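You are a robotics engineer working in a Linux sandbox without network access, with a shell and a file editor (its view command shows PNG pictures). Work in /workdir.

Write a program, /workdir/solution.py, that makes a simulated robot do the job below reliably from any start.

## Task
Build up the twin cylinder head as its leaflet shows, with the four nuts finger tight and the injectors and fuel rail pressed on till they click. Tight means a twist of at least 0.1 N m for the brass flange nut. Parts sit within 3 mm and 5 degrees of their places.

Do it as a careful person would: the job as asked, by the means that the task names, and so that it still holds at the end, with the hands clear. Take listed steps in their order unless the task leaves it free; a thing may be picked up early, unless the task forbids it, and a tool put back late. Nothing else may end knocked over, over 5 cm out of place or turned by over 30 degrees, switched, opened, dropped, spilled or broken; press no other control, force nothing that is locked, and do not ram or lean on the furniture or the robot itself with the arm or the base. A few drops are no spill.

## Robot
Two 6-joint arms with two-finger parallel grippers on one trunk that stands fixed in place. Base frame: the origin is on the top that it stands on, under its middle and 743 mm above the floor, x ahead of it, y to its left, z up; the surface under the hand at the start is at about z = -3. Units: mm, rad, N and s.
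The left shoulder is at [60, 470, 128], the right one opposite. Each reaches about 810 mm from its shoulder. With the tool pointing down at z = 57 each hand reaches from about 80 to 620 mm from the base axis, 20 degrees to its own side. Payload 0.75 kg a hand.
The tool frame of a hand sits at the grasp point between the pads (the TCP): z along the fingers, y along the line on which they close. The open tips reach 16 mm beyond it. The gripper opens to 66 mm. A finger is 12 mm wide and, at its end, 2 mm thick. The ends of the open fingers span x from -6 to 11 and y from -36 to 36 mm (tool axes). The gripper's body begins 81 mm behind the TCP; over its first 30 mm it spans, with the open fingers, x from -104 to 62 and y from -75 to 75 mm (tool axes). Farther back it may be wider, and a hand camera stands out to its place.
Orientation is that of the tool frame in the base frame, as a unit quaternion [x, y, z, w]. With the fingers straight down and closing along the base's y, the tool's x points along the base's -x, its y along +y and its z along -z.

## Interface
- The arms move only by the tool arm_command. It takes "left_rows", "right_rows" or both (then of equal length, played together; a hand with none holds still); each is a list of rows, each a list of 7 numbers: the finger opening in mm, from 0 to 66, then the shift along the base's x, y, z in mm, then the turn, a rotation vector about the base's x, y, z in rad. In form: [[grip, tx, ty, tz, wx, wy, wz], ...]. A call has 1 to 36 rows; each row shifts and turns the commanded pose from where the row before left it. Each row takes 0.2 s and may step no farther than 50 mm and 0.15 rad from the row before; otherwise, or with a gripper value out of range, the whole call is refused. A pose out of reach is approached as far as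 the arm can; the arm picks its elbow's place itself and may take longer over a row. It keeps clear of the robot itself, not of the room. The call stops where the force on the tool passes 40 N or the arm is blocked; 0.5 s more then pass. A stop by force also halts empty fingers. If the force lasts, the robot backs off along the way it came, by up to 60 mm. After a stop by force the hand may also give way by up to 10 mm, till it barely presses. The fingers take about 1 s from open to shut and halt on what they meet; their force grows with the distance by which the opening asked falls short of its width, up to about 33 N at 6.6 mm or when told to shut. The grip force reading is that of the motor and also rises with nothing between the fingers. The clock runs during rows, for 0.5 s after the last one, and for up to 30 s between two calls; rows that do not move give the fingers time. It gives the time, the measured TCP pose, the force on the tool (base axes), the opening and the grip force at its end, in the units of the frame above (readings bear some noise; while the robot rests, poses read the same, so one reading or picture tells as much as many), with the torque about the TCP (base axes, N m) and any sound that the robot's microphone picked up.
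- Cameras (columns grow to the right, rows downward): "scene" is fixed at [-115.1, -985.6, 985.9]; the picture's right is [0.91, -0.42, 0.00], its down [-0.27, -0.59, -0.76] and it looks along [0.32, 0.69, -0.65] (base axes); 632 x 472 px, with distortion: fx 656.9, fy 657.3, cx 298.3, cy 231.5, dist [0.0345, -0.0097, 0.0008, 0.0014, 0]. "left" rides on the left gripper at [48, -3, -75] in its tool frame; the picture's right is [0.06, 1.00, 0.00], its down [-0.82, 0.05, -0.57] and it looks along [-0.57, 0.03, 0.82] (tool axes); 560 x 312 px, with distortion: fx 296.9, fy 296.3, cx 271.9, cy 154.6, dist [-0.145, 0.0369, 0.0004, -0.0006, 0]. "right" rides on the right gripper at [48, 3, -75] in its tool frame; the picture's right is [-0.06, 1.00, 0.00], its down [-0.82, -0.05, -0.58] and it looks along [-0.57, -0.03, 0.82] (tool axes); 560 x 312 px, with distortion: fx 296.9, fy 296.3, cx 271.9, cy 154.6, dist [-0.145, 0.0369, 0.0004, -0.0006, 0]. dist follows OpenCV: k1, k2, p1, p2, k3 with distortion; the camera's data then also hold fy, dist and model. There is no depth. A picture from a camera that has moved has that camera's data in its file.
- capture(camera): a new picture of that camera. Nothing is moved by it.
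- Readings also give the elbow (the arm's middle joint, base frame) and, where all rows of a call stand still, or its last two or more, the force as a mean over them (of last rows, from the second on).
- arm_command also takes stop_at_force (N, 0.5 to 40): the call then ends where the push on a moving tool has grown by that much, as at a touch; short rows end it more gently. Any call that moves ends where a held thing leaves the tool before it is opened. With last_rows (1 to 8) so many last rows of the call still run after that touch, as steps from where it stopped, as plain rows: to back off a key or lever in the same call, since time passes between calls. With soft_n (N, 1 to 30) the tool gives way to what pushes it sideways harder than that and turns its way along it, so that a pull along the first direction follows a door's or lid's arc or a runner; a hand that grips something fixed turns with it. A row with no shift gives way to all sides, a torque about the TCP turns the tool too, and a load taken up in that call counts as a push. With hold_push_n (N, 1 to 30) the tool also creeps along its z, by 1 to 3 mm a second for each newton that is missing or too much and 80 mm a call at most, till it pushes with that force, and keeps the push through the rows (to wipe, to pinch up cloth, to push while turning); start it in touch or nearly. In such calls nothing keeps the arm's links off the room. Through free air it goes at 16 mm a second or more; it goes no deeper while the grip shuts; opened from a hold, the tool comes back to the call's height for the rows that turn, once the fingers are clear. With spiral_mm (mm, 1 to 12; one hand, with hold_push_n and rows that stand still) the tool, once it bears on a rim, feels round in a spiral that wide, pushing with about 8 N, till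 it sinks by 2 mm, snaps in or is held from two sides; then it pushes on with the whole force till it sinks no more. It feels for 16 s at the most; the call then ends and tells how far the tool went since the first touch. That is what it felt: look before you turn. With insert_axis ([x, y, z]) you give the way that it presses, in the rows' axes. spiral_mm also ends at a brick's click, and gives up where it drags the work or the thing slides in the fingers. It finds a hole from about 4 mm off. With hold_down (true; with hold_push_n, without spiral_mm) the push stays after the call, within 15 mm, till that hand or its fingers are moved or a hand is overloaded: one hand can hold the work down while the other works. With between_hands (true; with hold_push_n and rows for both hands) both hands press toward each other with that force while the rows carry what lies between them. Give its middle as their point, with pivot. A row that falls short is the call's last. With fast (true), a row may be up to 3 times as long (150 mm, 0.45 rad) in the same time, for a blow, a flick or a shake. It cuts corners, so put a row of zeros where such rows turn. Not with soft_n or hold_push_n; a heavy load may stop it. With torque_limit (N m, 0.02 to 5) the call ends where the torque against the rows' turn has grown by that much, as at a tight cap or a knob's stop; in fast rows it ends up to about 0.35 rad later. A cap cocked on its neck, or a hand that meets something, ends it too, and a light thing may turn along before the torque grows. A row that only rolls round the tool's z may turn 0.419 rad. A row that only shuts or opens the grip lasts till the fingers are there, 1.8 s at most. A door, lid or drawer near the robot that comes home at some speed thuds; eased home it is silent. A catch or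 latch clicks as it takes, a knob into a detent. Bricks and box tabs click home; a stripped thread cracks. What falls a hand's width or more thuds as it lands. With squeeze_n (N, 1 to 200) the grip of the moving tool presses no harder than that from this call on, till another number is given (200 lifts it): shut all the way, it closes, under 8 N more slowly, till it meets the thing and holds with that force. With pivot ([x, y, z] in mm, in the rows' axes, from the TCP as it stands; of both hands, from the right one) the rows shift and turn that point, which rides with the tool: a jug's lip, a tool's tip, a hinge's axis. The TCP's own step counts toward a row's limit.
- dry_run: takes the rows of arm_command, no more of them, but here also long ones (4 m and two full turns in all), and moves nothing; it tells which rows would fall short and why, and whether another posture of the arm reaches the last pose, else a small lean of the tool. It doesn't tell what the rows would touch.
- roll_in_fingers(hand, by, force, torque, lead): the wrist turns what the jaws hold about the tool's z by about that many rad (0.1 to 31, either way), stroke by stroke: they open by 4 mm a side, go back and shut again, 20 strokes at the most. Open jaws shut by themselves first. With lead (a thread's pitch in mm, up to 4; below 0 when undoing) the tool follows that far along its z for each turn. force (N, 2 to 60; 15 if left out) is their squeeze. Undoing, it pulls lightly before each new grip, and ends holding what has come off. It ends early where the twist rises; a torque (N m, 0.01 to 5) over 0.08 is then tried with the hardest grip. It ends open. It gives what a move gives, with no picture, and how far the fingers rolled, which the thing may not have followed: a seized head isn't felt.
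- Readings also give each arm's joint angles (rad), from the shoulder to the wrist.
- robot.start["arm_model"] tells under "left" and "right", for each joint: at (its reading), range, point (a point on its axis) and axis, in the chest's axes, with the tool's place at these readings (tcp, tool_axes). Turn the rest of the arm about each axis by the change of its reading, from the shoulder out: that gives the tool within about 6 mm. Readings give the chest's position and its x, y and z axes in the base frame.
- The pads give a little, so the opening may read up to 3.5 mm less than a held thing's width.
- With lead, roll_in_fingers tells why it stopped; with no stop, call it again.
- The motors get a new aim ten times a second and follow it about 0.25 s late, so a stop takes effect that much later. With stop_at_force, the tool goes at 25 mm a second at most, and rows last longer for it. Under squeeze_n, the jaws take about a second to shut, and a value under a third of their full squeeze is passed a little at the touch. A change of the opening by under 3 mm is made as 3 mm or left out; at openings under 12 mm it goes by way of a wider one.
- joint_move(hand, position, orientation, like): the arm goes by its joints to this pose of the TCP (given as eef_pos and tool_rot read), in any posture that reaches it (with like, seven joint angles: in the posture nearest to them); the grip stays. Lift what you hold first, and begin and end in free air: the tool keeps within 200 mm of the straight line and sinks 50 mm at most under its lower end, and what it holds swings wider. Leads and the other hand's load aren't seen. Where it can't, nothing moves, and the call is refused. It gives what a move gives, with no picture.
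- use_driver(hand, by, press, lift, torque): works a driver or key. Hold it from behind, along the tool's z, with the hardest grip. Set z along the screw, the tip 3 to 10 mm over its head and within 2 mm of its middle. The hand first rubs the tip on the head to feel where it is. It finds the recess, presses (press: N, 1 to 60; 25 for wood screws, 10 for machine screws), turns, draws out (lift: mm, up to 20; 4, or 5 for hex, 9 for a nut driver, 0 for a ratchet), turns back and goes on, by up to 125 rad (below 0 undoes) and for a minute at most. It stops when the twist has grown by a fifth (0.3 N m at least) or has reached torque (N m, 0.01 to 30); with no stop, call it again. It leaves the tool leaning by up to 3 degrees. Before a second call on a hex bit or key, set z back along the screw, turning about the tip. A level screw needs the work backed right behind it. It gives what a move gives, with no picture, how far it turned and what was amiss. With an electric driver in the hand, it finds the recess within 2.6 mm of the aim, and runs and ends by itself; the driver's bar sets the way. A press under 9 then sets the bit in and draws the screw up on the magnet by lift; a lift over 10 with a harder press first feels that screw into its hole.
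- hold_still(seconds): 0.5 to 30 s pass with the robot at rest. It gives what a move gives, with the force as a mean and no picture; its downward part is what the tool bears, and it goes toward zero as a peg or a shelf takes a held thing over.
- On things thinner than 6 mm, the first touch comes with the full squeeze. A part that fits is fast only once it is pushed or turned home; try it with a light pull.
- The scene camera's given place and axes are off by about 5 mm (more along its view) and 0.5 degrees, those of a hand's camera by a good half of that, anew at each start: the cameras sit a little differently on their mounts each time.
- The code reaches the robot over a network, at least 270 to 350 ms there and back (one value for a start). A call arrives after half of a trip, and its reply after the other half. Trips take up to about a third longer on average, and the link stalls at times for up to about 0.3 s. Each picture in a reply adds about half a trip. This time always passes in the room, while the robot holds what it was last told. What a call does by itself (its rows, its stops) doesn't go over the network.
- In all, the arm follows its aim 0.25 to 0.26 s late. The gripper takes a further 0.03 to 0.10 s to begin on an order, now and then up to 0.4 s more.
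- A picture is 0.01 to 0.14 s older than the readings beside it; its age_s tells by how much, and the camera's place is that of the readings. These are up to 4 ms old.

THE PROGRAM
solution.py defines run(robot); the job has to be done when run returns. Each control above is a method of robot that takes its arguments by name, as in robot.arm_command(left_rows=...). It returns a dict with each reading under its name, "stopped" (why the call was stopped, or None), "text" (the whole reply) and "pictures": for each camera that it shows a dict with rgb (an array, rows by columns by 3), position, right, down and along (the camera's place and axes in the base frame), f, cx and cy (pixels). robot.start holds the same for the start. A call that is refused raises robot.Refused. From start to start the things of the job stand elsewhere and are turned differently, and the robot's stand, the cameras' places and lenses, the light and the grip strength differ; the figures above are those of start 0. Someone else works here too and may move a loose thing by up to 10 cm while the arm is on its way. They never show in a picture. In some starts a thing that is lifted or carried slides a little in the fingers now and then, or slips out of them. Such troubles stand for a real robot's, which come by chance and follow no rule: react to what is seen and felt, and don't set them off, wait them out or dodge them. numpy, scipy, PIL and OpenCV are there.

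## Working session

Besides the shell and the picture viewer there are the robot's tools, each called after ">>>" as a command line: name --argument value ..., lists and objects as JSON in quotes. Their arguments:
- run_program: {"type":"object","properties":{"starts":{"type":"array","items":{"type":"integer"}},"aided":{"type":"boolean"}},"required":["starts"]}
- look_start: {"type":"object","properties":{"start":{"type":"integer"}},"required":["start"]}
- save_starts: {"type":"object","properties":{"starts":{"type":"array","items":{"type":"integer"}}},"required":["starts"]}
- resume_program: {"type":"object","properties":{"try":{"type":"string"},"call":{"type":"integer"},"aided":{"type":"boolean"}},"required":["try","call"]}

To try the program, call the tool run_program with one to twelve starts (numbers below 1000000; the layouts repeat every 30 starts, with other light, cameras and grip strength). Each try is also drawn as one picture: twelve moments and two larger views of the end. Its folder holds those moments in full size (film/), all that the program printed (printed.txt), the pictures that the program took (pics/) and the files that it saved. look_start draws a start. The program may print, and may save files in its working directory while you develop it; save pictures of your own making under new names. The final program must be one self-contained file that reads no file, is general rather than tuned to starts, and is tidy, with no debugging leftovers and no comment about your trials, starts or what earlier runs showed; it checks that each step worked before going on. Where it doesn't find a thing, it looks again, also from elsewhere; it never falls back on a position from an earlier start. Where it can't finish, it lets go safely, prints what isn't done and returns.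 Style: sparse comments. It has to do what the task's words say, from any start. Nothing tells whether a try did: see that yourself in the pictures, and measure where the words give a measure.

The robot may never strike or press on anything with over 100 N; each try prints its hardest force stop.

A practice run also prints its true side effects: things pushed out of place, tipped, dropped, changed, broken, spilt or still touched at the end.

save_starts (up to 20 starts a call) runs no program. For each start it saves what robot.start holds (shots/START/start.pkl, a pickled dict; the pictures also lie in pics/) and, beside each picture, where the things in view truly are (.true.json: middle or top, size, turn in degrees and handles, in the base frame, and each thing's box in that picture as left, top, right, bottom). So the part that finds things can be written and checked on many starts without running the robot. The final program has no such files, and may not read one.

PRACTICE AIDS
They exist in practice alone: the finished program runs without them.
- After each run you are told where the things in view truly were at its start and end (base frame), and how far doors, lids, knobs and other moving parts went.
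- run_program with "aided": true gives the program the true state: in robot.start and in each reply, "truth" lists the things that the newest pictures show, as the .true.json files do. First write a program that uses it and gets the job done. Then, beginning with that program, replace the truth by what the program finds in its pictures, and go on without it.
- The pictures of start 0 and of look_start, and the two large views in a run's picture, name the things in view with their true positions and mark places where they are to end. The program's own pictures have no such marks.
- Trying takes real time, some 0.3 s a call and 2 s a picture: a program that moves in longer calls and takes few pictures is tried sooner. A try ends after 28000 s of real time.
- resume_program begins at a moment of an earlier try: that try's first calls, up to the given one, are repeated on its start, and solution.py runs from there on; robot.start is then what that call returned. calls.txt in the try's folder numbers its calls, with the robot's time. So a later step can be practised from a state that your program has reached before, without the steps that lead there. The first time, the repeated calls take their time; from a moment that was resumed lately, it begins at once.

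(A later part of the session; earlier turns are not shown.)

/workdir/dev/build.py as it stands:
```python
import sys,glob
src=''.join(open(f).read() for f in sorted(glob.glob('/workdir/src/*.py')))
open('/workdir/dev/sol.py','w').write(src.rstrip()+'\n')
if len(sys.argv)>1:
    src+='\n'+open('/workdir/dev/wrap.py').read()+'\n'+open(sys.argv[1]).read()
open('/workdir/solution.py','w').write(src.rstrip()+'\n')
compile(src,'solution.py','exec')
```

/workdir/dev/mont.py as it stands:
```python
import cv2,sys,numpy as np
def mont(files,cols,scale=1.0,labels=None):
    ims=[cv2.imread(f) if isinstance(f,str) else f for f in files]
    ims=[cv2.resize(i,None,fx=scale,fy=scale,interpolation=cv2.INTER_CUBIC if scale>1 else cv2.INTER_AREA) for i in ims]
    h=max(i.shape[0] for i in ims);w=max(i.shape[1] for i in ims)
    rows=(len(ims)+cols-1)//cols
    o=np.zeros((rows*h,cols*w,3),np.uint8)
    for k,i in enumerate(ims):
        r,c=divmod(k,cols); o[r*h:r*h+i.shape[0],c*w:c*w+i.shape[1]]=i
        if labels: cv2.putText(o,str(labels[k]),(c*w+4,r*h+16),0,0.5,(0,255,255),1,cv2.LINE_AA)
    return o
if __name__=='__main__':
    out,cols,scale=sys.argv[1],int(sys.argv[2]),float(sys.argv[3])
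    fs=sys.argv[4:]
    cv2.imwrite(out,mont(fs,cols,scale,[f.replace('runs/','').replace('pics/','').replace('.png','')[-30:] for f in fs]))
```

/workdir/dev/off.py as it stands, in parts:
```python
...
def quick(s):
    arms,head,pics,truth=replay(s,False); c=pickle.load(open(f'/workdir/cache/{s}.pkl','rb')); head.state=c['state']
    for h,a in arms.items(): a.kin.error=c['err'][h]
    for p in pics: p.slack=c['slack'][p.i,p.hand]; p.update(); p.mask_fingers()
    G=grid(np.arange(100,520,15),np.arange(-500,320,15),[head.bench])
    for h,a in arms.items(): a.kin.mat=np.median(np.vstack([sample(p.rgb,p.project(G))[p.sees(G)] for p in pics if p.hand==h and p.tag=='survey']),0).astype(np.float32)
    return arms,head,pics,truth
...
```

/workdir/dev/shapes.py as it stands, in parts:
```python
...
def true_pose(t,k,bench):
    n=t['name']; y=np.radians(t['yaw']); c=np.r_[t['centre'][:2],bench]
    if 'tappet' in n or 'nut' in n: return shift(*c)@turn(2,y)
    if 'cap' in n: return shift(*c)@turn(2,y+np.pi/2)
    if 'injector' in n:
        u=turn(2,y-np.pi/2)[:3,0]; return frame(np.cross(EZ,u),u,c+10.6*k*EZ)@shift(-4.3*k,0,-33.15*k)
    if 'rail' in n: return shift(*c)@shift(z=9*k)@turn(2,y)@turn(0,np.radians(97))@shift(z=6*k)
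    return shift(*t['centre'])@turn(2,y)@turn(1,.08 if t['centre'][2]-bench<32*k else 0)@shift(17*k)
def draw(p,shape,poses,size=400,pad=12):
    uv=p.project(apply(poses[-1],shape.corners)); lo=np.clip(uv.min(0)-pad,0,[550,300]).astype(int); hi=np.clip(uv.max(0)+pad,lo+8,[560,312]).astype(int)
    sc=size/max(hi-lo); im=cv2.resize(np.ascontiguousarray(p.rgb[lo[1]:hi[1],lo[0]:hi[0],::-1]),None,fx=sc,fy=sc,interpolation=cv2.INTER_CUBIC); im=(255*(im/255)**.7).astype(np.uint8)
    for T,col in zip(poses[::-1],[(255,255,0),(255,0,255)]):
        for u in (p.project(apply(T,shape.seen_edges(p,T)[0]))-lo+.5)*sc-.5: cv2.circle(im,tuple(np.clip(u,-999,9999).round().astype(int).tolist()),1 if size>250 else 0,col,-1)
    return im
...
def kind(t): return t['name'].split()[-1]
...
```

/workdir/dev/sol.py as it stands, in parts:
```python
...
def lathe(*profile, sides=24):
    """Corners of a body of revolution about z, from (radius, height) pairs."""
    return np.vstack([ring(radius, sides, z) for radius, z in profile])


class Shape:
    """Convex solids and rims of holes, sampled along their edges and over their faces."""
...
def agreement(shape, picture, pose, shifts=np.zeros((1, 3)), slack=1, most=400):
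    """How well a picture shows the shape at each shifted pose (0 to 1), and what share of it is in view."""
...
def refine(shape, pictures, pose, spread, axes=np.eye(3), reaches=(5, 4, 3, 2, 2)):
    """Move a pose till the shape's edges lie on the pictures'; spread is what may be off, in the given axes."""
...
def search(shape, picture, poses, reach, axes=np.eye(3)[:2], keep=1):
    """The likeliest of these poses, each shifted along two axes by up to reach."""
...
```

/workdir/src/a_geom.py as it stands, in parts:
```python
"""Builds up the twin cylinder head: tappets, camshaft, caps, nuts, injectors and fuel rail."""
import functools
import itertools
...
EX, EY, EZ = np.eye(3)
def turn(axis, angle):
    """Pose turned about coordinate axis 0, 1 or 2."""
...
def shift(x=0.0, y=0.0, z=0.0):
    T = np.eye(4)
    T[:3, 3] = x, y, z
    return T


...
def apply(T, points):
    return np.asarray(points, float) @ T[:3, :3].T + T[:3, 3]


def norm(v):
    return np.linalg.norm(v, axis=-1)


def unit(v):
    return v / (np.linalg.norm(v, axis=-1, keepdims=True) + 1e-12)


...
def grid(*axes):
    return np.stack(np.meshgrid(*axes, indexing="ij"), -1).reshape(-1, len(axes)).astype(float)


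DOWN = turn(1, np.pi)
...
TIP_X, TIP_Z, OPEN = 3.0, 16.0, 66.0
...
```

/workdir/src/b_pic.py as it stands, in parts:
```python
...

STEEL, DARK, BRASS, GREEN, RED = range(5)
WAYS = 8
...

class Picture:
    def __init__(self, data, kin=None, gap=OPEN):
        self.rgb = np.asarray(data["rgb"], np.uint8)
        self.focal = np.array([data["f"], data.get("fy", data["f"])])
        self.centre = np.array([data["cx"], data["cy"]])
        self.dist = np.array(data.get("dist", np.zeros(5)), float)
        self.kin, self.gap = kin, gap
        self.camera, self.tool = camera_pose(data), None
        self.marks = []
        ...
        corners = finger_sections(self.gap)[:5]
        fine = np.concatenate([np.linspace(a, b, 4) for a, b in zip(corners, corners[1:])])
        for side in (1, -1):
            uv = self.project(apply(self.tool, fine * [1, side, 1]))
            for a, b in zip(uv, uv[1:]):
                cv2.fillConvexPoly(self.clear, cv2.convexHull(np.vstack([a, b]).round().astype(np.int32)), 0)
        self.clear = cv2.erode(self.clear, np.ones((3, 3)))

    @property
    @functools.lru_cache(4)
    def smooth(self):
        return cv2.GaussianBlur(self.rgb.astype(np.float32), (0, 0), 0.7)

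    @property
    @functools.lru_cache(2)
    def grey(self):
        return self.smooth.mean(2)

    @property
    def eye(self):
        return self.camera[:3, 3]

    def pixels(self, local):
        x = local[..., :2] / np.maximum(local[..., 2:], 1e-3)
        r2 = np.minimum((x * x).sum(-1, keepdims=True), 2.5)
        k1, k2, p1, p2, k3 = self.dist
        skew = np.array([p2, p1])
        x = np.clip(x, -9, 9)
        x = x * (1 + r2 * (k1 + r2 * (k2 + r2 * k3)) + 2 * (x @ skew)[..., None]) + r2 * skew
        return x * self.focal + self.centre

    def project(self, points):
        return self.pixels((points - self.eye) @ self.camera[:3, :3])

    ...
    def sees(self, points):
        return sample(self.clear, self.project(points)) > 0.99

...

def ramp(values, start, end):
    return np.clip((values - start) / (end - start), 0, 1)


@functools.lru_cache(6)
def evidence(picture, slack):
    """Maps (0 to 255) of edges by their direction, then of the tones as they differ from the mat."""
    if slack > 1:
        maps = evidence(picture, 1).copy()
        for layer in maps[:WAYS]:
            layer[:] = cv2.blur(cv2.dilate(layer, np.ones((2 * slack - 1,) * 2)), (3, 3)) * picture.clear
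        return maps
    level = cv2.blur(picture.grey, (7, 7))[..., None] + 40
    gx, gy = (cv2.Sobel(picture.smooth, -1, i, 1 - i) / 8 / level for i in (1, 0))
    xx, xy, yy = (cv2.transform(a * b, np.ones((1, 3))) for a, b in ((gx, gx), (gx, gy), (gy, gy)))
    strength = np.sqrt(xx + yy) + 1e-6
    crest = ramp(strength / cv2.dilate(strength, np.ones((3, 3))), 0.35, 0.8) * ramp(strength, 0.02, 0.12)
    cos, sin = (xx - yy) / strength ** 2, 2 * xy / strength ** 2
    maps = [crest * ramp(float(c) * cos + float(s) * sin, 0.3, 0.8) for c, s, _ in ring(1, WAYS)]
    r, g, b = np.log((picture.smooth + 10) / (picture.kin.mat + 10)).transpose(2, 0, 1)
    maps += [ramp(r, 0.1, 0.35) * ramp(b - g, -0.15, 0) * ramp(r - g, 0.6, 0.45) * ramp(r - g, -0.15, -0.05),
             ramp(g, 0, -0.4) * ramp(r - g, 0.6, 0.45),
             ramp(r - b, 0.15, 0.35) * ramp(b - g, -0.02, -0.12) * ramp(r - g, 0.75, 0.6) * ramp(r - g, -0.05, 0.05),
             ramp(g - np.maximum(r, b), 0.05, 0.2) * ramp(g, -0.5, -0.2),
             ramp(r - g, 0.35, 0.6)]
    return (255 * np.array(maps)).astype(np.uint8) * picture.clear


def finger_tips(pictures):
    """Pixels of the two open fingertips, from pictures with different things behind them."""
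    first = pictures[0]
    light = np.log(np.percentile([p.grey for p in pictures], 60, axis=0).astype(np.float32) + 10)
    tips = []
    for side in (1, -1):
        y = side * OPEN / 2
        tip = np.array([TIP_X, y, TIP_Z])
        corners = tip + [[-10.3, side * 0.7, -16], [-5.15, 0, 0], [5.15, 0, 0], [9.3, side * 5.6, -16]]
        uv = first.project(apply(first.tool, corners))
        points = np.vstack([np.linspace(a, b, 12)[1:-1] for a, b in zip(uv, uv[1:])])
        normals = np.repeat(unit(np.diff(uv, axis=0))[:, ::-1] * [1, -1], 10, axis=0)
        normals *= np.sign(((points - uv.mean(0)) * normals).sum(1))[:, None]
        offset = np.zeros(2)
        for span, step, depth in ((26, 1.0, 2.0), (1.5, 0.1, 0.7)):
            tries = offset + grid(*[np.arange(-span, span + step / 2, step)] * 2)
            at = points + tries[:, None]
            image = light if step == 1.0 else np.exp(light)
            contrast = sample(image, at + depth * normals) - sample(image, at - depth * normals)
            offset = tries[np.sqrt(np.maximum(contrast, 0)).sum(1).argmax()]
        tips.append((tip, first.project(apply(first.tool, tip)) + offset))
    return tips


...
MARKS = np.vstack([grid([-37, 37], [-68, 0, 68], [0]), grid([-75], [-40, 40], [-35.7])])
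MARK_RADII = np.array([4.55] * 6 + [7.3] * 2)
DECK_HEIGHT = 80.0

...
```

```bash
cd /workdir && sed -i 's/^import functools$/import collections\nimport functools/' src/a_geom.py && sed -i 's/^DECK_HEIGHT = 80.0/DECK_HEIGHT = 80.5/' src/b_pic.py && cat > src/e_parts.py <<'EOF'
# ---------------------------------------------------------------- the parts

Grip = collections.namedtuple("Grip", "pose width cost seats")
QUARTER = np.pi / 2
CAM_HEIGHT, STUD_TOP, STUD_X, PEDESTAL_Y = 28.7, 55.0, 23.1, 94.0
PORT_X, PORT_Y, PORT_Z = MARKS[-1]
BORES = (-58.9, -21.0, 21.0, 58.9)


def rod(radius, start, end, sides=24):
    return apply(turn(1, QUARTER), lathe((radius, start), (radius, end), sides=sides))


def both(*values):
    return sorted({sign * value for value in values for sign in (1, -1)})


class Kind:
    """What a sort of part looks like, how it may lie, how it is held and where it goes."""
    name, tone, symmetry = "", STEEL, 1
    entry = release = 0.0  # heights over its seat at which it meets the head, and is let go

    def __init__(self, size):
        self.size = size
        self.twins = np.array([turn(2, 2 * np.pi * i / self.symmetry) for i in range(self.symmetry)])
        self.shape, self.seats, self.rests, self.grips = None, [], [], []

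    def add_rest(self, turned, gap=0.0):
        middle, low = apply(turned, self.shape.middle), apply(turned, self.shape.corners)[:, 2].min()
        self.rests.append(shift(-middle[0], -middle[1], gap * self.size - low) @ turned)

    def add_seat(self, x, y, z, yaw=0.0):
        self.seats.append(shift(*(self.size * np.array([x, y, z]))) @ turn(2, yaw))

    def add_grips(self, point, width, depth, leans, yaw=0.0, sway=0.0, cost=0.0, seats=False, offset=TIP_X):
        """Grips with the fingertips reaching depth beyond a point, leaned about the line on which they close."""
        base = shift(*(self.size * np.array(point))) @ turn(2, yaw) @ turn(0, sway)
        for lean, flip in itertools.product(leans, (0, np.pi)):
            pose = base @ turn(1, lean) @ DOWN @ turn(2, flip) @ shift(-offset, 0, depth - TIP_Z)
            self.grips.append(Grip(pose, width * self.size, cost, seats))


class Tappet(Kind):
    name, symmetry, entry, release = "tappet", 24, 16.0, 7.0

    def __init__(self, size):
        super().__init__(size)
        self.shape = Shape(size, [(lathe((15.85, 0), (15.85, 25.5)), STEEL)], [(shift(z=26), 12.7)], 2.5)
        for tilt in 0, QUARTER, np.pi:
            self.add_rest(turn(1, tilt))
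        for y in BORES:
            self.add_seat(0, y, -16)
        self.add_grips((0, 0, 18), 31.7, 5, (0, 0.2, 0.4, 0.6), seats=True)
        self.add_grips((0, 0, 14), 31.7, 5, QUARTER * np.array([0.5, 1, 1.5, 2]))


class Camshaft(Kind):
    name, entry, release = "camshaft", 16.0, 0.0

    def __init__(self, size):
        super().__init__(size)
        solids = [(rod(10.45, -125, 115.5), DARK), (rod(31.1, -140.5, -125), DARK),
                  (rod(15.8, -108.7, -104.4), STEEL), (rod(12.5, -104.4, -84.2), STEEL),
                  (rod(15.8, -84.2, -80.2), STEEL), (rod(12.5, 85, 108.1), STEEL)]
        for x, nose in zip(BORES, (-0.89, 0.89, -1.51, 1.51)):
            lobe = np.vstack([rod(15.6, x - 6.85, x + 6.85), rod(6.45, x - 6.85, x + 6.85) + 17 * EZ])
            solids.append((apply(turn(0, nose), lobe), STEEL))
        self.shape = Shape(size, solids, spacing=4)
        self.add_rest(turn(1, 0.078))
        self.add_rest(np.eye(4), 8)
        self.add_seat(0, 0, CAM_HEIGHT, -QUARTER)
        for x, sway in itertools.product(BORES[:2], (0.42, 0.65)):
            self.add_grips((x, 0, 0), 31.2, 10, both(0, 0.3), sway=sway * np.sign(x + 40), seats=True)


class Cap(Kind):
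    name, symmetry, entry, release = "cap", 2, STUD_TOP - CAM_HEIGHT, 10.0

    def __init__(self, size):
        super().__init__(size)
        end = lathe((8.95, 0), (8.95, 18.7))
        self.shape = Shape(size, [(np.vstack([end + 23 * EX, end - 23 * EX]), STEEL)],
                           [(shift(x, 0, 18.7), 4.55) for x in both(STUD_X)], 2.5)
        for tilt in 0, QUARTER, np.pi:
            self.add_rest(turn(0, tilt))
        for y in both(PEDESTAL_Y):
            self.add_seat(0, y, CAM_HEIGHT)
        self.add_grips((0, 0, 14), 17.9, 6, (0, 0.2, 0.4), seats=True)
        self.add_grips((0, 0, 14), 17.9, 6, (0.6, 0.8))


class Nut(Kind):
    name, tone, symmetry, entry, release = "nut", BRASS, 6, 7.6, 7.6

    def __init__(self, size):
        super().__init__(size)
        solids = [(lathe((8.5, 0), (8.5, 1.8)), BRASS), (lathe((7.3, 1.8), (7.3, 12.7), sides=6), BRASS)]
        self.shape = Shape(size, solids, [(shift(z=12.7), 4.45), (DOWN, 4.45)], 1.2)
        for tilt in 0, 1.77, np.pi:
            self.add_rest(turn(0, tilt))
        for y, x in itertools.product(both(PEDESTAL_Y), both(STUD_X)):
            self.add_seat(x, y, CAM_HEIGHT + 18.7)
        self.add_grips((0, 0, 9), 12.7, 4.5, [0], seats=True, offset=0)
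        self.add_grips((0, 0, 9), 12.7, 3, (0.3, 0.55, 0.785))


class Injector(Kind):
    name, tone, entry, release = "injector", GREEN, 16.0, 2.0

    def __init__(self, size):
        super().__init__(size)
        self.shape = Shape(size, [(lathe((9.6, 14.5), (10.6, 16.5), (10.6, 42.4), (7.9, 50.75)), GREEN),
                                  (lathe((5.4, 0), (6.6, 2), (6.6, 64.2), (5.4, 66.2)), STEEL),
                                  (grid([5, 19], both(5.35), [36.7, 47]), DARK)], spacing=2.5)
        for roll in both(QUARTER - 0.25):
            self.add_rest(turn(1, QUARTER) @ turn(2, roll))
        for y in both(PORT_Y):
            self.add_seat(PORT_X, y, PORT_Z - 16, np.pi)
        self.add_grips((4.2, 0, 41.5), 29.6, 6, both(0, 0.25), QUARTER, seats=True)
        self.add_grips((4.2, 0, 41.5), 29.6, 6, both(0.8, 0.95, 1.15, 1.35, QUARTER, 1.9, 2.2), QUARTER)


class Rail(Kind):
    name, tone, symmetry, entry, release = "fuel rail", RED, 2, 12.0, 2.0

    def __init__(self, size):
        super().__init__(size)
        bar = np.vstack([grid(both(63.45), both(8), both(5.2)), grid(both(63.45), both(5.2), both(8))])
        cups = [(lathe((10.8, -20), (10.8, -4)) + x * EX, RED) for x in both(PORT_Y)]
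        self.shape = Shape(size, [(bar, RED), (rod(6.95, -70, 70, 6), BRASS)] + cups,
                           [(shift(x, 0, -20) @ DOWN, 7.3) for x in both(PORT_Y)], 3.5)
        for tilt in 1.69, 0, np.pi:
            self.add_rest(turn(0, tilt))
        self.add_seat(PORT_X, 0, 22.5, QUARTER)
        self.add_grips((0, 0, 0), 16, 6, both(0, 0.25, 0.5, 0.7), sway=-QUARTER, seats=True)
        self.add_grips((0, 0, 0), 16, 6, (0, 0.3, 0.6), seats=True)


EOF
cat > src/f_find.py <<'EOF'
# ---------------------------------------------------------------- finding parts

ROOM_LOW, ROOM_HIGH, CELL = np.array([-60.0, -760.0]), np.array([840.0, 760.0]), 2.0
LYING = np.array([5, 5, 1.0, 0.01, 0.01, 0.15])


def mosaic(pictures, image_of, z, low=ROOM_LOW, high=ROOM_HIGH):
    """Mean of what the pictures show of the level z, as a plan."""
    xs, ys = (np.arange(a + 1.5 * CELL, b, 4 * CELL) for a, b in zip(low, high))
    points = grid(xs, ys, [z]).reshape(len(xs), len(ys), 3)
    total, count = 0.0, 1e-3
    for picture in pictures:
        uv = cv2.resize(picture.project(points).astype(np.float32), None, fx=4, fy=4)
        total = total + cv2.remap(image_of(picture), uv, None, cv2.INTER_LINEAR) / np.float32(255)
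        count = count + cv2.remap(picture.clear, uv, None, cv2.INTER_NEAREST) * np.float32(1)
    return (total / count).astype(np.float32)


def blur(image, mm):
    return cv2.GaussianBlur(image, (0, 0), mm / CELL, borderType=cv2.BORDER_CONSTANT)


def guesses(kind, rest, pictures, level, low, high, count):
    """Places and turns at which a patch of the part's tone has its outline."""
    faces = kind.shape.faces
    top = apply(rest, faces[(faces[:, 3:6] @ rest[2, :3] > 0.7) & (faces[:, 6] == kind.tone), :3])
    plan = mosaic(pictures, lambda p: p.tones[kind.tone], level + top[:, 2].mean(), low, high)
    half = int((kind.shape.radius + 12) / CELL)
    steps = int(kind.shape.radius / 2) + 1
    best, yaws = np.zeros_like(plan), np.zeros_like(plan)
    for yaw in np.arange(steps) * 2 * np.pi / steps:
        patch = np.zeros((2 * half + 1,) * 2, np.float32)
        patch[tuple((apply(turn(2, yaw), top)[:, :2] / CELL + half).round().astype(int).T)] = 1
        patch = blur(cv2.morphologyEx(patch, cv2.MORPH_CLOSE, np.ones((5, 5))), 1.5)
        kernel = patch - 1.15 * blur(patch, 7)
        response = cv2.filter2D(plan, -1, kernel / (kernel * patch).sum())
        yaws[response > best] = yaw
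        best = np.maximum(best, response)
    peaks = np.argwhere((best >= cv2.dilate(best, np.ones((9, 9)))) & (best > 0.12))
    peaks = peaks[np.argsort(-best[tuple(peaks.T)])[:count]]
    return [shift(*(low + CELL * peak), level) @ turn(2, yaws[tuple(peak)]) for peak in peaks]


def witnesses(shape, pictures, pose, count):
    """The pictures with the fullest, nearest and steepest view of a shape."""
    points = apply(pose, shape.faces[::len(shape.faces) // 30 + 1, :3])
    middle = points.mean(0)
    merits = [p.sees(points).mean() ** 3 * (p.eye[2] - middle[2]) ** 2 / norm(p.eye - middle) ** 3 for p in pictures]
    return [pictures[i] for i in np.argsort(merits)[::-1][:count] if merits[i] > 0.15 * max(merits)]


def likeness(shape, pictures, pose):
    scores, shares = np.array([agreement(shape, picture, pose) for picture in pictures])[..., 0].T
    return scores @ shares / (shares.sum() + 1e-6)


def locate(kind, picture, poses, reach, spread=LYING, keep=2):
    """Likeness and pose of the best fit near any of these poses."""
    fits = [refine(kind.shape, [picture], pose, spread)
            for pose in search(kind.shape, picture, poses, reach, keep=keep)]
    return max(((likeness(kind.shape, [picture], pose), pose) for pose in fits), key=lambda fit: fit[0])


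def find(kind, rests, pictures, level, low=ROOM_LOW, high=ROOM_HIGH, count=12):
    """Likeness and pose of all that looks like this sort of part lying at a level, the best first."""
    found = []
    for rest in rests:
        for guess in guesses(kind, rest, pictures, level, low, high, count):
            views = witnesses(kind.shape, pictures, guess @ rest, 3)
            yaws = (np.array([[0], [np.pi]]) + np.array([-1, 0, 1]) * 6 / kind.shape.radius).ravel()
            fits = [locate(kind, view, [guess @ turn(2, yaw) @ rest for yaw in yaws], 8 + kind.shape.radius / 5)
                    for view in views]
            if fits:
                pose = max(fits, key=lambda fit: fit[0])[1]
                found.append((np.mean([score for score, _ in fits]), pose))
    distinct = []
    for score, pose in sorted(found, key=lambda fit: -fit[0]):
        if all(norm(apply(pose, kind.shape.middle) - apply(other, kind.shape.middle)) > 14 for _, other in distinct):
            distinct.append((score, pose))
    return distinct


EOF
python3 - <<'EOF'
import re
p='/workdir/src/b_pic.py'; s=open(p).read()
old=s[s.index("    r, g, b = np.log((picture.smooth + 10)"):s.index("def finger_tips")]
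s=s.replace(old,"    return np.concatenate([(255 * np.array(maps)).astype(np.uint8) * picture.clear, picture.tones])\n\n\n")
s=s.replace('''then of the tones as they differ from the mat."""''','''then of the tones."""''')
s=s.replace('''    @property
    def eye(self):''','''    @property
    @functools.lru_cache(64)
    def tones(self):
        """Maps (0 to 255) of each tone, judged by how the colour differs from the mat's."""
        r, g, b = np.log((self.smooth + 10) / (self.kin.mat + 10)).transpose(2, 0, 1)
        warm, cold = cv2.blur(r - g, (3, 3)), cv2.blur(b - g, (3, 3))
        even = cv2.morphologyEx(cv2.blur(g, (2, 2)), cv2.MORPH_GRADIENT, np.ones((3, 3))) < 0.2
        mat = even & (abs(warm + 0.05) < 0.17) & (abs(cold) < 0.1) & (warm + cold < 0.17) & (abs(g + 0.25) < 0.65)
        maps = [ramp(r, 0.1, 0.35) * ramp(b - g, -0.15, 0) * ramp(r - g, 0.6, 0.45) * ramp(r - g, -0.15, -0.05),
                ramp(g, 0, -0.4) * ramp(r - g, 0.6, 0.45),
                ramp(r - b, 0.15, 0.35) * ramp(b - g, -0.02, -0.12) * ramp(r - g, 0.75, 0.6) * ramp(r - g, -0.05, 0.05),
                ramp(g - np.maximum(r, b), 0.05, 0.2) * ramp(g, -0.5, -0.2),
                ramp(r - g, 0.35, 0.6),
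                cv2.morphologyEx(mat * self.clear, cv2.MORPH_OPEN, np.ones((7, 7)))]
        return (255 * np.array(maps)).astype(np.uint8) * self.clear

    @property
    def eye(self):''')
s=s.replace("STEEL, DARK, BRASS, GREEN, RED = range(5)","STEEL, DARK, BRASS, GREEN, RED, MAT = range(6)")
ramp=s[s.index("def ramp("):s.index("@functools.lru_cache(6)")]
s=s.replace(ramp,"").replace("class Picture:",ramp+"class Picture:")
open(p,'w').write(s)
EOF
python3 dev/build.py && cat > dev/tfind.py <<'EOF'
from off import *
import time
KINDS=[Tappet,Camshaft,Cap,Nut,Injector,Rail]
for s in eval(sys.argv[1]):
    arms,head,pics,truth=quick(s); pics=[p for p in pics if p.tag in('start','survey','cal')]; out=[]; t0=time.time()
    for K in KINDS:
        if len(sys.argv)>2 and K.name.split()[-1] not in sys.argv[2:]: continue
        k=K(head.size); n=len(k.seats); tr=[t for t in truth if t['name'].endswith(k.name)]
        F=find(k,k.rests[:2 if K in(Camshaft,Injector) else 1],pics,head.bench,count=n+5)
        o=[]
        for sc,T in F[:n+1]:
            m=apply(T,k.shape.middle); d=min(norm(m[:2]-t['centre'][:2]) for t in tr)
            o.append(f"{int(sc*100)}"+('' if d<9 else f'x' if len(o)==n else f'!X{m[:2].round()}'))
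        out.append(k.name[:3]+' '+' '.join(o))
    print(s,' | '.join(out),f'{time.time()-t0:.0f}s',flush=True)
EOF
cd dev && timeout 550 python3 tfind.py "range(3)"
```

```text
0 tap 62 61 59 58 18x | cam 52 31x | cap 92 91 35x | nut 61 48 47 44 26x | inj 51 44 12x | fue 21!X[245. 699.] 20x 7s
1 tap 71 68 59 58 19x | cam 57 22x | cap 94 92 34x | nut 70 56 55 49 21x | inj 45 44 | fue 23!X[300. 720.] 20x 7s
2 tap 64 63 60 55 45x | cam 37!X[435. 171.] 23x | cap 94 35!X[ 420. -243.] 31x | nut 56 47 45 42 26x | inj 51 47 | fue 19!X[239. 648.] 19x 8s
```

```bash
cd /workdir/dev && cat > vfind.py <<'EOF'
from shapes import *
ims=[];lab=[]
for a in sys.argv[1:]:
    s,K,n=a.split(':'); s=int(s); K=eval(K); n=int(n)
    arms,head,pics,truth=quick(s); pics=[p for p in pics if p.tag in('start','survey','cal')]
    k=K(head.size); tr=[t for t in truth if t['name'].endswith(k.name)]; print(tr)
    F=find(k,k.rests[:2 if K in(Camshaft,Injector) else 1],pics,head.bench,count=len(k.seats)+5)
    print([g[:2,3].round().tolist()+[round(np.degrees(np.arctan2(g[1,0],g[0,0])))] for g in guesses(k,k.rests[0],pics,head.bench,ROOM_LOW,ROOM_HIGH,6)])
    T=F[n][1] if n>=0 else true_pose(tr[-n-1],head.size,head.bench)
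    for p in witnesses(k.shape,pics,T,3): ims.append(draw(p,k.shape,[T],300)); lab.append(f'{a} {likeness(k.shape,[p],T):.2f}')
cv2.imwrite('/workdir/v/a.jpg',mont(ims,6,1,lab))
EOF
python3 vfind.py 0:Rail:-1 1:Rail:-1 2:Camshaft:0 2:Cap:1
```

```text
[{'name': 'fuel rail', 'centre': [513.0, -175.0, 7.0], 'size': [134.0, 21.0, 27.0], 'yaw': -32.0, 'tilt': 97, 'foot_top_z': [-5.0, 19.0]}]
[[336.0, 582.0, 85], [304.0, 518.0, -95], [258.0, 682.0, -95], [298.0, 534.0, 85], [342.0, 554.0, -95], [340.0, 526.0, -95]]
[{'name': 'fuel rail', 'centre': [265.0, -348.0, 1.0], 'size': [131.0, 21.0, 26.0], 'yaw': -12.0, 'tilt': 97, 'foot_top_z': [-11.0, 12.0]}]
[[272.0, 724.0, 85], [306.0, 680.0, 85], [348.0, 620.0, -106], [300.0, 630.0, 85], [302.0, 648.0, 85], [314.0, 704.0, -95]]
[{'name': 'camshaft', 'centre': [437.0, 183.0, 16.0], 'size': [252.0, 62.0, 62.0], 'yaw': -92.0, 'tilt': 11, 'foot_top_z': [-33.0, 65.0]}]
[[424.0, 68.0, 83], [436.0, 172.0, -94], [432.0, 144.0, 89], [436.0, 106.0, 89], [452.0, 168.0, -105], [456.0, 204.0, -100]]
[{'name': 'cam bearing cap', 'centre': [481.0, -103.0, 0.0], 'size': [18.0, 63.0, 19.0], 'yaw': 100.0, 'tilt': 0, 'foot_top_z': [-9.0, 10.0]}, {'name': 'cam bearing cap', 'centre': [417.0, -26.0, 0.0], 'size': [18.0, 63.0, 19.0], 'yaw': 157.0, 'tilt': 0, 'foot_top_z': [-9.0, 10.0]}]
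[[478.0, -106.0, -169], [538.0, -68.0, 85], [536.0, -88.0, 85], [432.0, -268.0, 169], [444.0, -204.0, 85], [416.0, -246.0, 85]]
```

View /workdir/v/a.jpg

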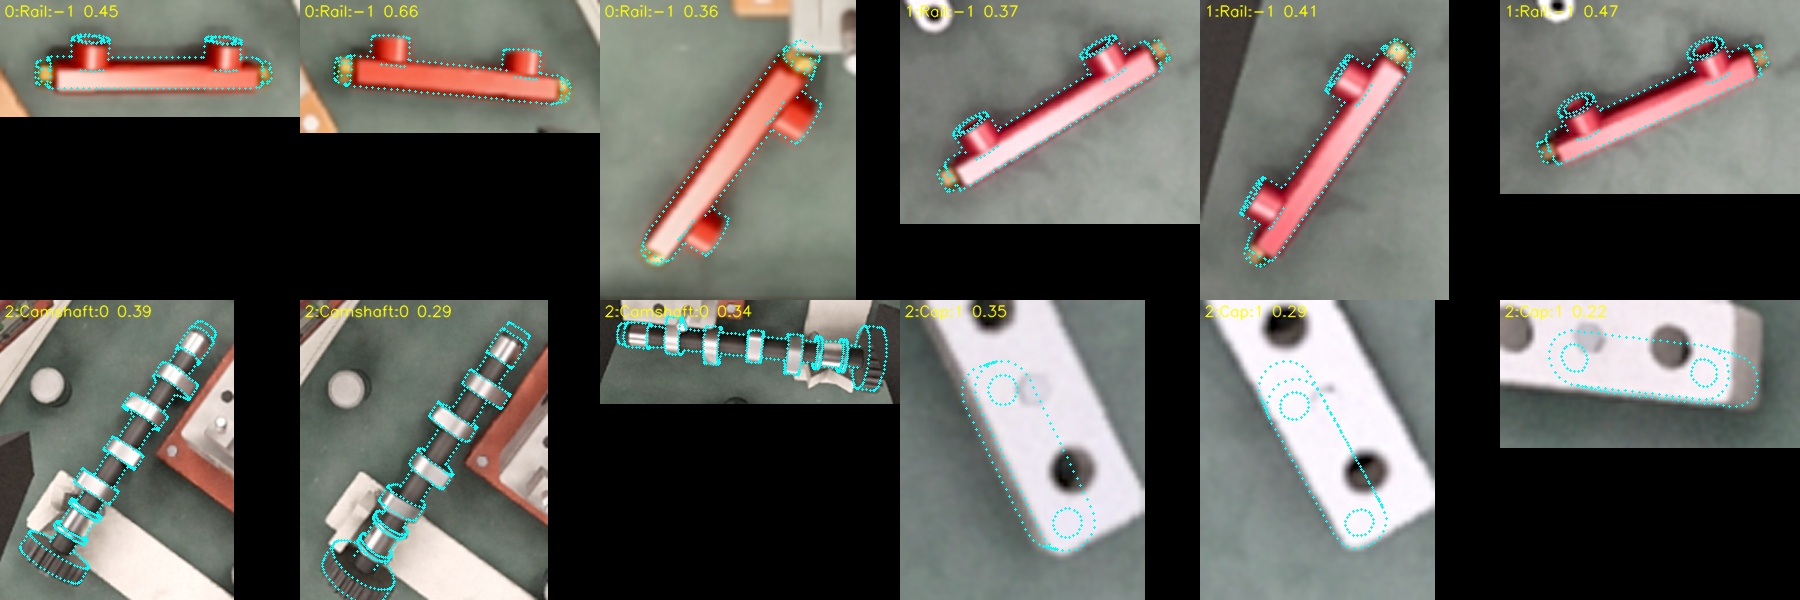

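```bash
cd /workdir && python3 - <<'EOF'
p='/workdir/src/f_find.py'; s=open(p).read()
old=s[s.index("def mosaic"):s.index("def blur")]
s=s.replace(old,'''def mosaic(pictures, tone, z, low=ROOM_LOW, high=ROOM_HIGH):
    """Plan of a tone at the level z, mostly from the steepest views of each spot."""
    xs, ys = (np.arange(a + 1.5 * CELL, b, 4 * CELL) for a, b in zip(low, high))
    points = grid(xs, ys, [z]).reshape(len(xs), len(ys), 3)
    total, count = 0.0, 1e-3
    for picture in pictures:
        steep = unit(picture.eye - points)[..., 2:] ** 4
        u, v, weight = cv2.split(cv2.resize(np.dstack([picture.project(points), steep]).astype(np.float32), None, fx=4, fy=4))
        total = total + weight * cv2.remap(picture.tones[tone], u, v, cv2.INTER_LINEAR) / 255
        count = count + weight * cv2.remap(picture.clear, u, v, cv2.INTER_NEAREST)
    return total / count


''')
open(p,'w').write(s)
EOF
python3 dev/build.py; cd dev; cat > /tmp/m.py <<'EOF'
import sys; sys.path.insert(0,'/workdir/dev')
from off import *
ims=[]
for s in (1,2,8):
    arms,head,pics,truth=quick(s); pics=[p for p in pics if p.tag in('start','survey','cal')]
    f=lambda t,z:np.clip(mosaic(pics,t,head.bench+z),0,1)
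    ims+=[(255*np.dstack(x))[::-1,::-1].astype(np.uint8)[40:] for x in([f(STEEL,19)]*2+[f(MAT,0)*.6],[f(BRASS,8),f(GREEN,15),f(RED,17)])]
cv2.imwrite('/workdir/v/a.jpg',mont(ims,2,1))
EOF
python3 /tmp/m.py
```

```text
(no output)
```

View /workdir/v/a.jpg

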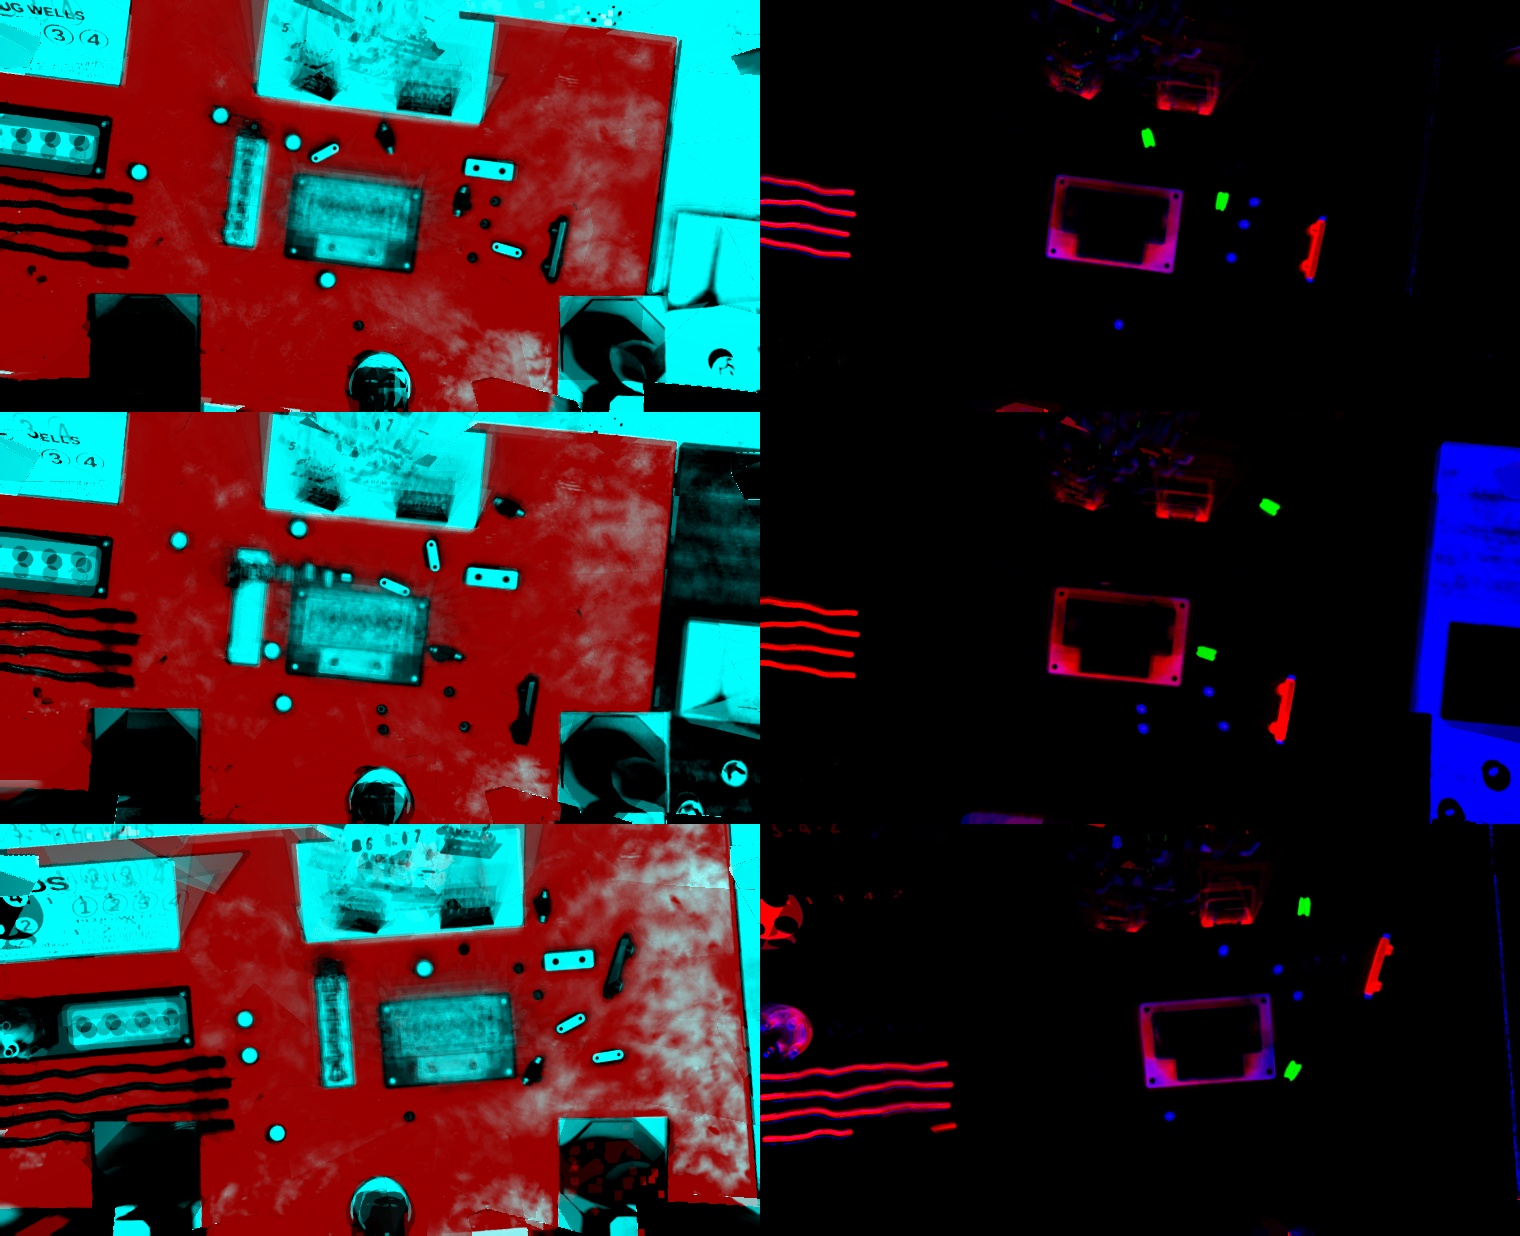

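```bash
cd /workdir && python3 - <<'EOF'
p='/workdir/src/f_find.py'; s=open(p).read()
old=s[s.index("def blur"):s.index("def witnesses")]
s=s.replace(old,'''def grow(image, mm):
    cells = 2 * int(round(mm / CELL)) + 1
    return cv2.dilate(image, cv2.getStructuringElement(cv2.MORPH_ELLIPSE, (cells, cells)))


def footprint(points, half):
    patch = np.zeros((2 * half + 1,) * 2, np.float32)
    patch[tuple((points[:, :2] / CELL + half).round().astype(int).T)] = 1
    return cv2.morphologyEx(patch, cv2.MORPH_CLOSE, np.ones((5, 5)))


def guesses(kind, rest, pictures, level, low, high, count):
    """Places and turns at which a patch of the part's tone has its outline."""
    faces = kind.shape.faces
    upward = faces[:, 3:6] @ rest[2, :3] > (0.6 if kind.tone == STEEL else 0.1)
    top = apply(rest, faces[upward & (faces[:, 6] == kind.tone), :3])
    plan = mosaic(pictures, kind.tone, level + top[:, 2].mean(), low, high)
    half, steps = int((kind.shape.radius + 14) / CELL), int(kind.shape.radius / 2) + 1
    best, yaws = np.zeros_like(plan), np.zeros_like(plan)
    for yaw in np.arange(steps) * 2 * np.pi / steps:
        window = grow(footprint(apply(turn(2, yaw) @ rest, faces[:, :3]), half), kind.surround)
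        window /= window.sum()
        patch = cv2.blur(footprint(apply(turn(2, yaw), top), half), (3, 3))
        patch -= (patch * window).sum()
        spread = cv2.filter2D(plan ** 2, -1, window) - cv2.filter2D(plan, -1, window) ** 2
        response = cv2.filter2D(plan, -1, patch * window) / np.sqrt((spread + 0.01) * (patch ** 2 * window).sum())
        yaws[response > best] = yaw
        best = np.maximum(best, response)
    peaks = np.argwhere((best >= grow(best, 8)) & (best > 0.25))
    peaks = peaks[np.argsort(-best[tuple(peaks.T)])[:count]]
    return [shift(*(low + CELL * peak), level) @ turn(2, yaws[tuple(peak)]) for peak in peaks]


''')
open(p,'w').write(s)
p='/workdir/src/e_parts.py'; s=open(p).read()
s=s.replace('''name, tone, symmetry = "", STEEL, 1
''','''name, tone, symmetry = "", STEEL, 1
    surround = 8.0  # width of the band round it that lacks its tone
''').replace('name, entry, release = "camshaft", 16.0, 0.0','name, surround, entry, release = "camshaft", 0.0, 16.0, 0.0')
open(p,'w').write(s)
EOF
sed -i 's/ramp(r, 0.1, 0.35)/ramp(r, 0.15, 0.45)/' src/b_pic.py
python3 dev/build.py; cd dev; sed -i 's/d<9 else/d<(14 if K is Camshaft else 9) else/' tfind.py; export OMP_NUM_THREADS=1 OPENBLAS_NUM_THREADS=1; python3 tfind.py "range(15)" > /tmp/o1 & python3 tfind.py "range(15,30)" > /tmp/o2; wait; cat /tmp/o1 /tmp/o2
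```

```text
0 tap 61 61 58 57 20x | cam 51 34x | cap 90 89 36x | nut 61 48 47 44 24x | inj 51 42 12x | fue 56 27x 14s
1 tap 70 67 58 58 20x | cam 56 40 | cap 93 92 32x | nut 68 55 53 48 17x | inj 45 45 | fue 43 26x 13s
2 tap 64 61 60 55 41x | cam 36 26x | cap 93 91 38x | nut 57 47 45 42 21x | inj 50 48 | fue 52 23x 13s
3 tap 61 60 60 55 26x | cam 47 33x | cap 90 89 38x | nut 51 49 48 33 22x | inj 50 48 | fue 48 23x 15s
4 tap 59 59 58 54 18x | cam 49 32x | cap 91 68 30x | nut 63 49 44 37 16x | inj 53 49 | fue 55 25x 14s
5 tap 65 63 60 58 33x | cam 41 22x | cap 90 82 36x | nut 55 52 50 48 26x | inj 48 47 | fue 57 19x 15s
6 tap 59 58 55 55 24x | cam 42 24 | cap 90 84 39x | nut 59 59 52 50 24x | inj 57 48 | fue 53 22x 14s
7 tap 62 61 60 59 27x | cam 42 23 | cap 91 85 33x | nut 64 56 53 51 22x | inj 52 49 | fue 53 22x 15s
8 tap 62 60 60 55 28x | cam 57 39 | cap 90 90 33x | nut 67 49 46 41 16x | inj 51 47 | fue 55 26x 14s
9 tap 62 60 58 56 27x | cam 56 50 | cap 89 89 40x | nut 52 50 40 35 30x | inj 48 42 | fue 38 25x 14s
10 tap 58 55 55 55 21x | cam 62 53 | cap 90 90 30x | nut 51 47 40 36!X[ 651. -326.] 23x | inj 48 45!X[ 443. -550.] | fue 59 31x 14s
11 tap 63 62 58 56 27x | cam 57 45 | cap 90 88 35x | nut 57 50 45 32 17x | inj 51 49 | fue 56 22x 15s
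12 tap 59 58 58 55 18x | cam 43 27x | cap 91 87!X[ 470. -131.] 33x | nut 63 50 46!X[ 340. -334.] 35!X[ 577. -371.] 23x | inj 49!X[ 403. -367.] 48!X[ 581. -302.] | fue 61!X[ 415. -194.] 21x 15s
13 tap 65 63 59 58 20x | cam 41 27x | cap 94 33!X[ 540. -190.] 25x | nut 66 41 39 33 28x | inj 46 45 | fue 40 31x 15s
14 tap 62 62 60 60 26x | cam 46 24 | cap 89 89 39x | nut 50 50 47 41 15x | inj 49 45 | fue 56 23x 14s
15 tap 67 61 57 57 19x | cam 42 28 | cap 90 89 30x | nut 37 33 25 24 19x | inj 46 43 2x | fue 49 22x 15s
16 tap 60!X[189. 229.] 59 58!X[414. 396.] 57!X[562. 368.] 19x | cam 59 46x | cap 90 86 32x | nut 65 48 45 40 17x | inj 52 52 | fue 52 23x 15s
17 tap 60 60 60 59 22x | cam 54 35 | cap 93!X[ 211. -327.] 92!X[ 446. -214.] 20x | nut 69 68 62 33 20x | inj 57 30!X[383. -56.] | fue 58!X[ 361. -514.] 30x 13s
18 tap 62 60 59 58 20x | cam 58 44 | cap 89 84 35x | nut 64 49 37 32 22x | inj 43 42!X[ 543. -227.] | fue 48 25x 13s
19 tap 64 62 60 60 20x | cam 39 26 | cap 90 88 34x | nut 58 47 46 33 16x | inj 50 50 | fue 42 21x 13s
20 tap 63 62 60 59 21x | cam 56 43 | cap 94 93 34x | nut 55 52 50 49 24x | inj 47 46 | fue 58 22x 14s
21 tap 63 63 59 58 33x | cam 44 31 | cap 88 88 31x | nut 49 46 45 43 17x | inj 49 47 | fue 56 29x 13s
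22 tap 66 58 58 58 23x | cam 42 24 | cap 90 88 36x | nut 73 42 41 39 22x | inj 49 45 | fue 44 21x 15s
23 tap 63 62 62 58 41x | cam 44 33 | cap 91 90 37x | nut 67 53 46 39 22x | inj 50 48 | fue 62 27x 14s
24 tap 63 62 60 58 30x | cam 57 46 | cap 91 91 38x | nut 57 57 49 37 20x | inj 53 48 | fue 61 29x 14s
25 tap 69 63 61!X[297. 448.] 59 47x | cam 56 41 | cap 94 93 33x | nut 60 50 46 46 23x | inj 46 46 | fue 56 27x 14s
26 tap 62 61 59 59 36x | cam 39 21 | cap 93 87 39x | nut 55 53 52 52 22x | inj 51 43 | fue 60 21x 14s
27 tap 63 59 58 57 24x | cam 64 42 | cap 86 80 39x | nut 57 49 44 40!X[ 568. -419.] 21x | inj 51!X[ 530. -325.] 50 | fue 57 21x 14s
28 tap 78 61 58 57 22x | cam 43 21x | cap 94 93 28x | nut 54 51 48 46 15x | inj 54 36 7x | fue 55 26x 16s
29 tap 64 64 58 57 17x | cam 45 29 | cap 89!X[ 481. -419.] 89 35x | nut 51 46 45 34 22x | inj 48 48!X[ 434. -545.] | fue 56!X[ 700. -354.] 29x 14s
```

```bash
cd /workdir/dev && python3 vfind.py 13:Cap:-1 13:Cap:-2 17:Injector:1 15:Nut:2 15:Nut:3 28:Injector:1 12:Cap:1 25:Tappet:4 | cut -c1-330
```

```text
[{'name': 'cam bearing cap', 'centre': [450.0, -293.0, 0.0], 'size': [17.0, 60.0, 18.0], 'yaw': 136.0, 'tilt': 0, 'foot_top_z': [-9.0, 9.0]}, {'name': 'cam bearing cap', 'centre': [226.0, -298.0, 0.0], 'size': [17.0, 60.0, 18.0], 'yaw': -80.0, 'tilt': 0, 'foot_top_z': [-9.0, 9.0]}]
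[[470.0, -760.0, 0], [226.0, -300.0, 0], [582.0, -760.0, -180], [222.0, -760.0, -180], [524.0, -760.0, 0], [542.0, -194.0, 90]]
[{'name': 'cam bearing cap', 'centre': [450.0, -293.0, 0.0], 'size': [17.0, 60.0, 18.0], 'yaw': 136.0, 'tilt': 0, 'foot_top_z': [-9.0, 9.0]}, {'name': 'cam bearing cap', 'centre': [226.0, -298.0, 0.0], 'size': [17.0, 60.0, 18.0], 'yaw': -80.0, 'tilt': 0, 'foot_top_z': [-9.0, 9.0]}]
[[470.0, -760.0, 0], [226.0, -300.0, 0], [582.0, -760.0, -180], [222.0, -760.0, -180], [524.0, -760.0, 0], [542.0, -194.0, 90]]
[{'name': 'port injector', 'centre': [391.0, -51.0, 7.0], 'size': [19.0, 27.0, 61.0], 'yaw': -13.0, 'tilt': 90, 'foot_top_z': [-5.0, 20.0]}, {'name': 'port injector', 'centre': [345.0, -241.0, 7.0], 'size': [19.0, 27.0, 61.0], 'yaw': 29.0, 'tilt': 90, 'foot_top_z': [-5.0, 20.0]}]
[[336.0, -244.0, 112], [384.0, -56.0, 67]]
[{'name': 'brass flange nut', 'centre': [193.0, -461.0, -1.0], 'size': [17.0, 17.0, 13.0], 'yaw': -105.0, 'tilt': 0, 'foot_top_z': [-7.0, 6.0]}, {'name': 'brass flange nut', 'centre': [278.0, -362.0, -1.0], 'size': [17.0, 17.0, 13.0], 'yaw': -26.0, 'tilt': 0, 'foot_top_z': [-7.0, 6.0]}, {'name': 'brass flange nut', 'centre': [20
[[198.0, -460.0, -120], [206.0, -410.0, -120], [464.0, -212.0, -120], [282.0, -360.0, 60], [556.0, -182.0, 120], [540.0, -314.0, -60]]
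[{'name': 'brass flange nut', 'centre': [193.0, -461.0, -1.0], 'size': [17.0, 17.0, 13.0], 'yaw': -105.0, 'tilt': 0, 'foot_top_z': [-7.0, 6.0]}, {'name': 'brass flange nut', 'centre': [278.0, -362.0, -1.0], 'size': [17.0, 17.0, 13.0], 'yaw': -26.0, 'tilt': 0, 'foot_top_z': [-7.0, 6.0]}, {'name': 'brass flange nut', 'centre': [20
[[198.0, -460.0, -120], [206.0, -410.0, -120], [464.0, -212.0, -120], [282.0, -360.0, 60], [556.0, -182.0, 120], [540.0, -314.0, -60]]
[{'name': 'port injector', 'centre': [405.0, -226.0, 7.0], 'size': [21.0, 30.0, 67.0], 'yaw': -28.0, 'tilt': 90, 'foot_top_z': [-6.0, 20.0]}, {'name': 'port injector', 'centre': [108.0, -183.0, 7.0], 'size': [21.0, 30.0, 67.0], 'yaw': 54.0, 'tilt': 90, 'foot_top_z': [-6.0, 20.0]}]
[[98.0, -188.0, -40], [390.0, -224.0, -120], [398.0, -228.0, 60], [102.0, -180.0, 140], [-56.0, 288.0, 80]]
[{'name': 'cam bearing cap', 'centre': [258.0, -281.0, 4.0], 'size': [19.0, 66.0, 20.0], 'yaw': 126.0, 'tilt': 0, 'foot_top_z': [-6.0, 14.0]}, {'name': 'cam bearing cap', 'centre': [465.0, -139.0, 4.0], 'size': [19.0, 66.0, 20.0], 'yaw': 168.0, 'tilt': 0, 'foot_top_z': [-6.0, 14.0]}]
[[470.0, -130.0, 80], [266.0, -278.0, -140], [-60.0, 312.0, -80], [536.0, 274.0, 20], [40.0, 16.0, -60], [42.0, 4.0, -80]]
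[{'name': 'shimmed tappet', 'centre': [501.0, 217.0, 8.0], 'size': [30.0, 30.0, 24.0], 'yaw': 131.0, 'tilt': 0, 'foot_top_z': [-4.0, 20.0]}, {'name': 'shimmed tappet', 'centre': [244.0, 125.0, 8.0], 'size': [30.0, 30.0, 24.0], 'yaw': 61.0, 'tilt': 0, 'foot_top_z': [-4.0, 20.0]}, {'name': 'shimmed tappet', 'centre': [289.0, 453.0
[[248.0, 120.0, -144], [296.0, 448.0, -144], [308.0, 364.0, -144], [506.0, 210.0, -144], [120.0, -708.0, -144], [32.0, -624.0, -144]]
```

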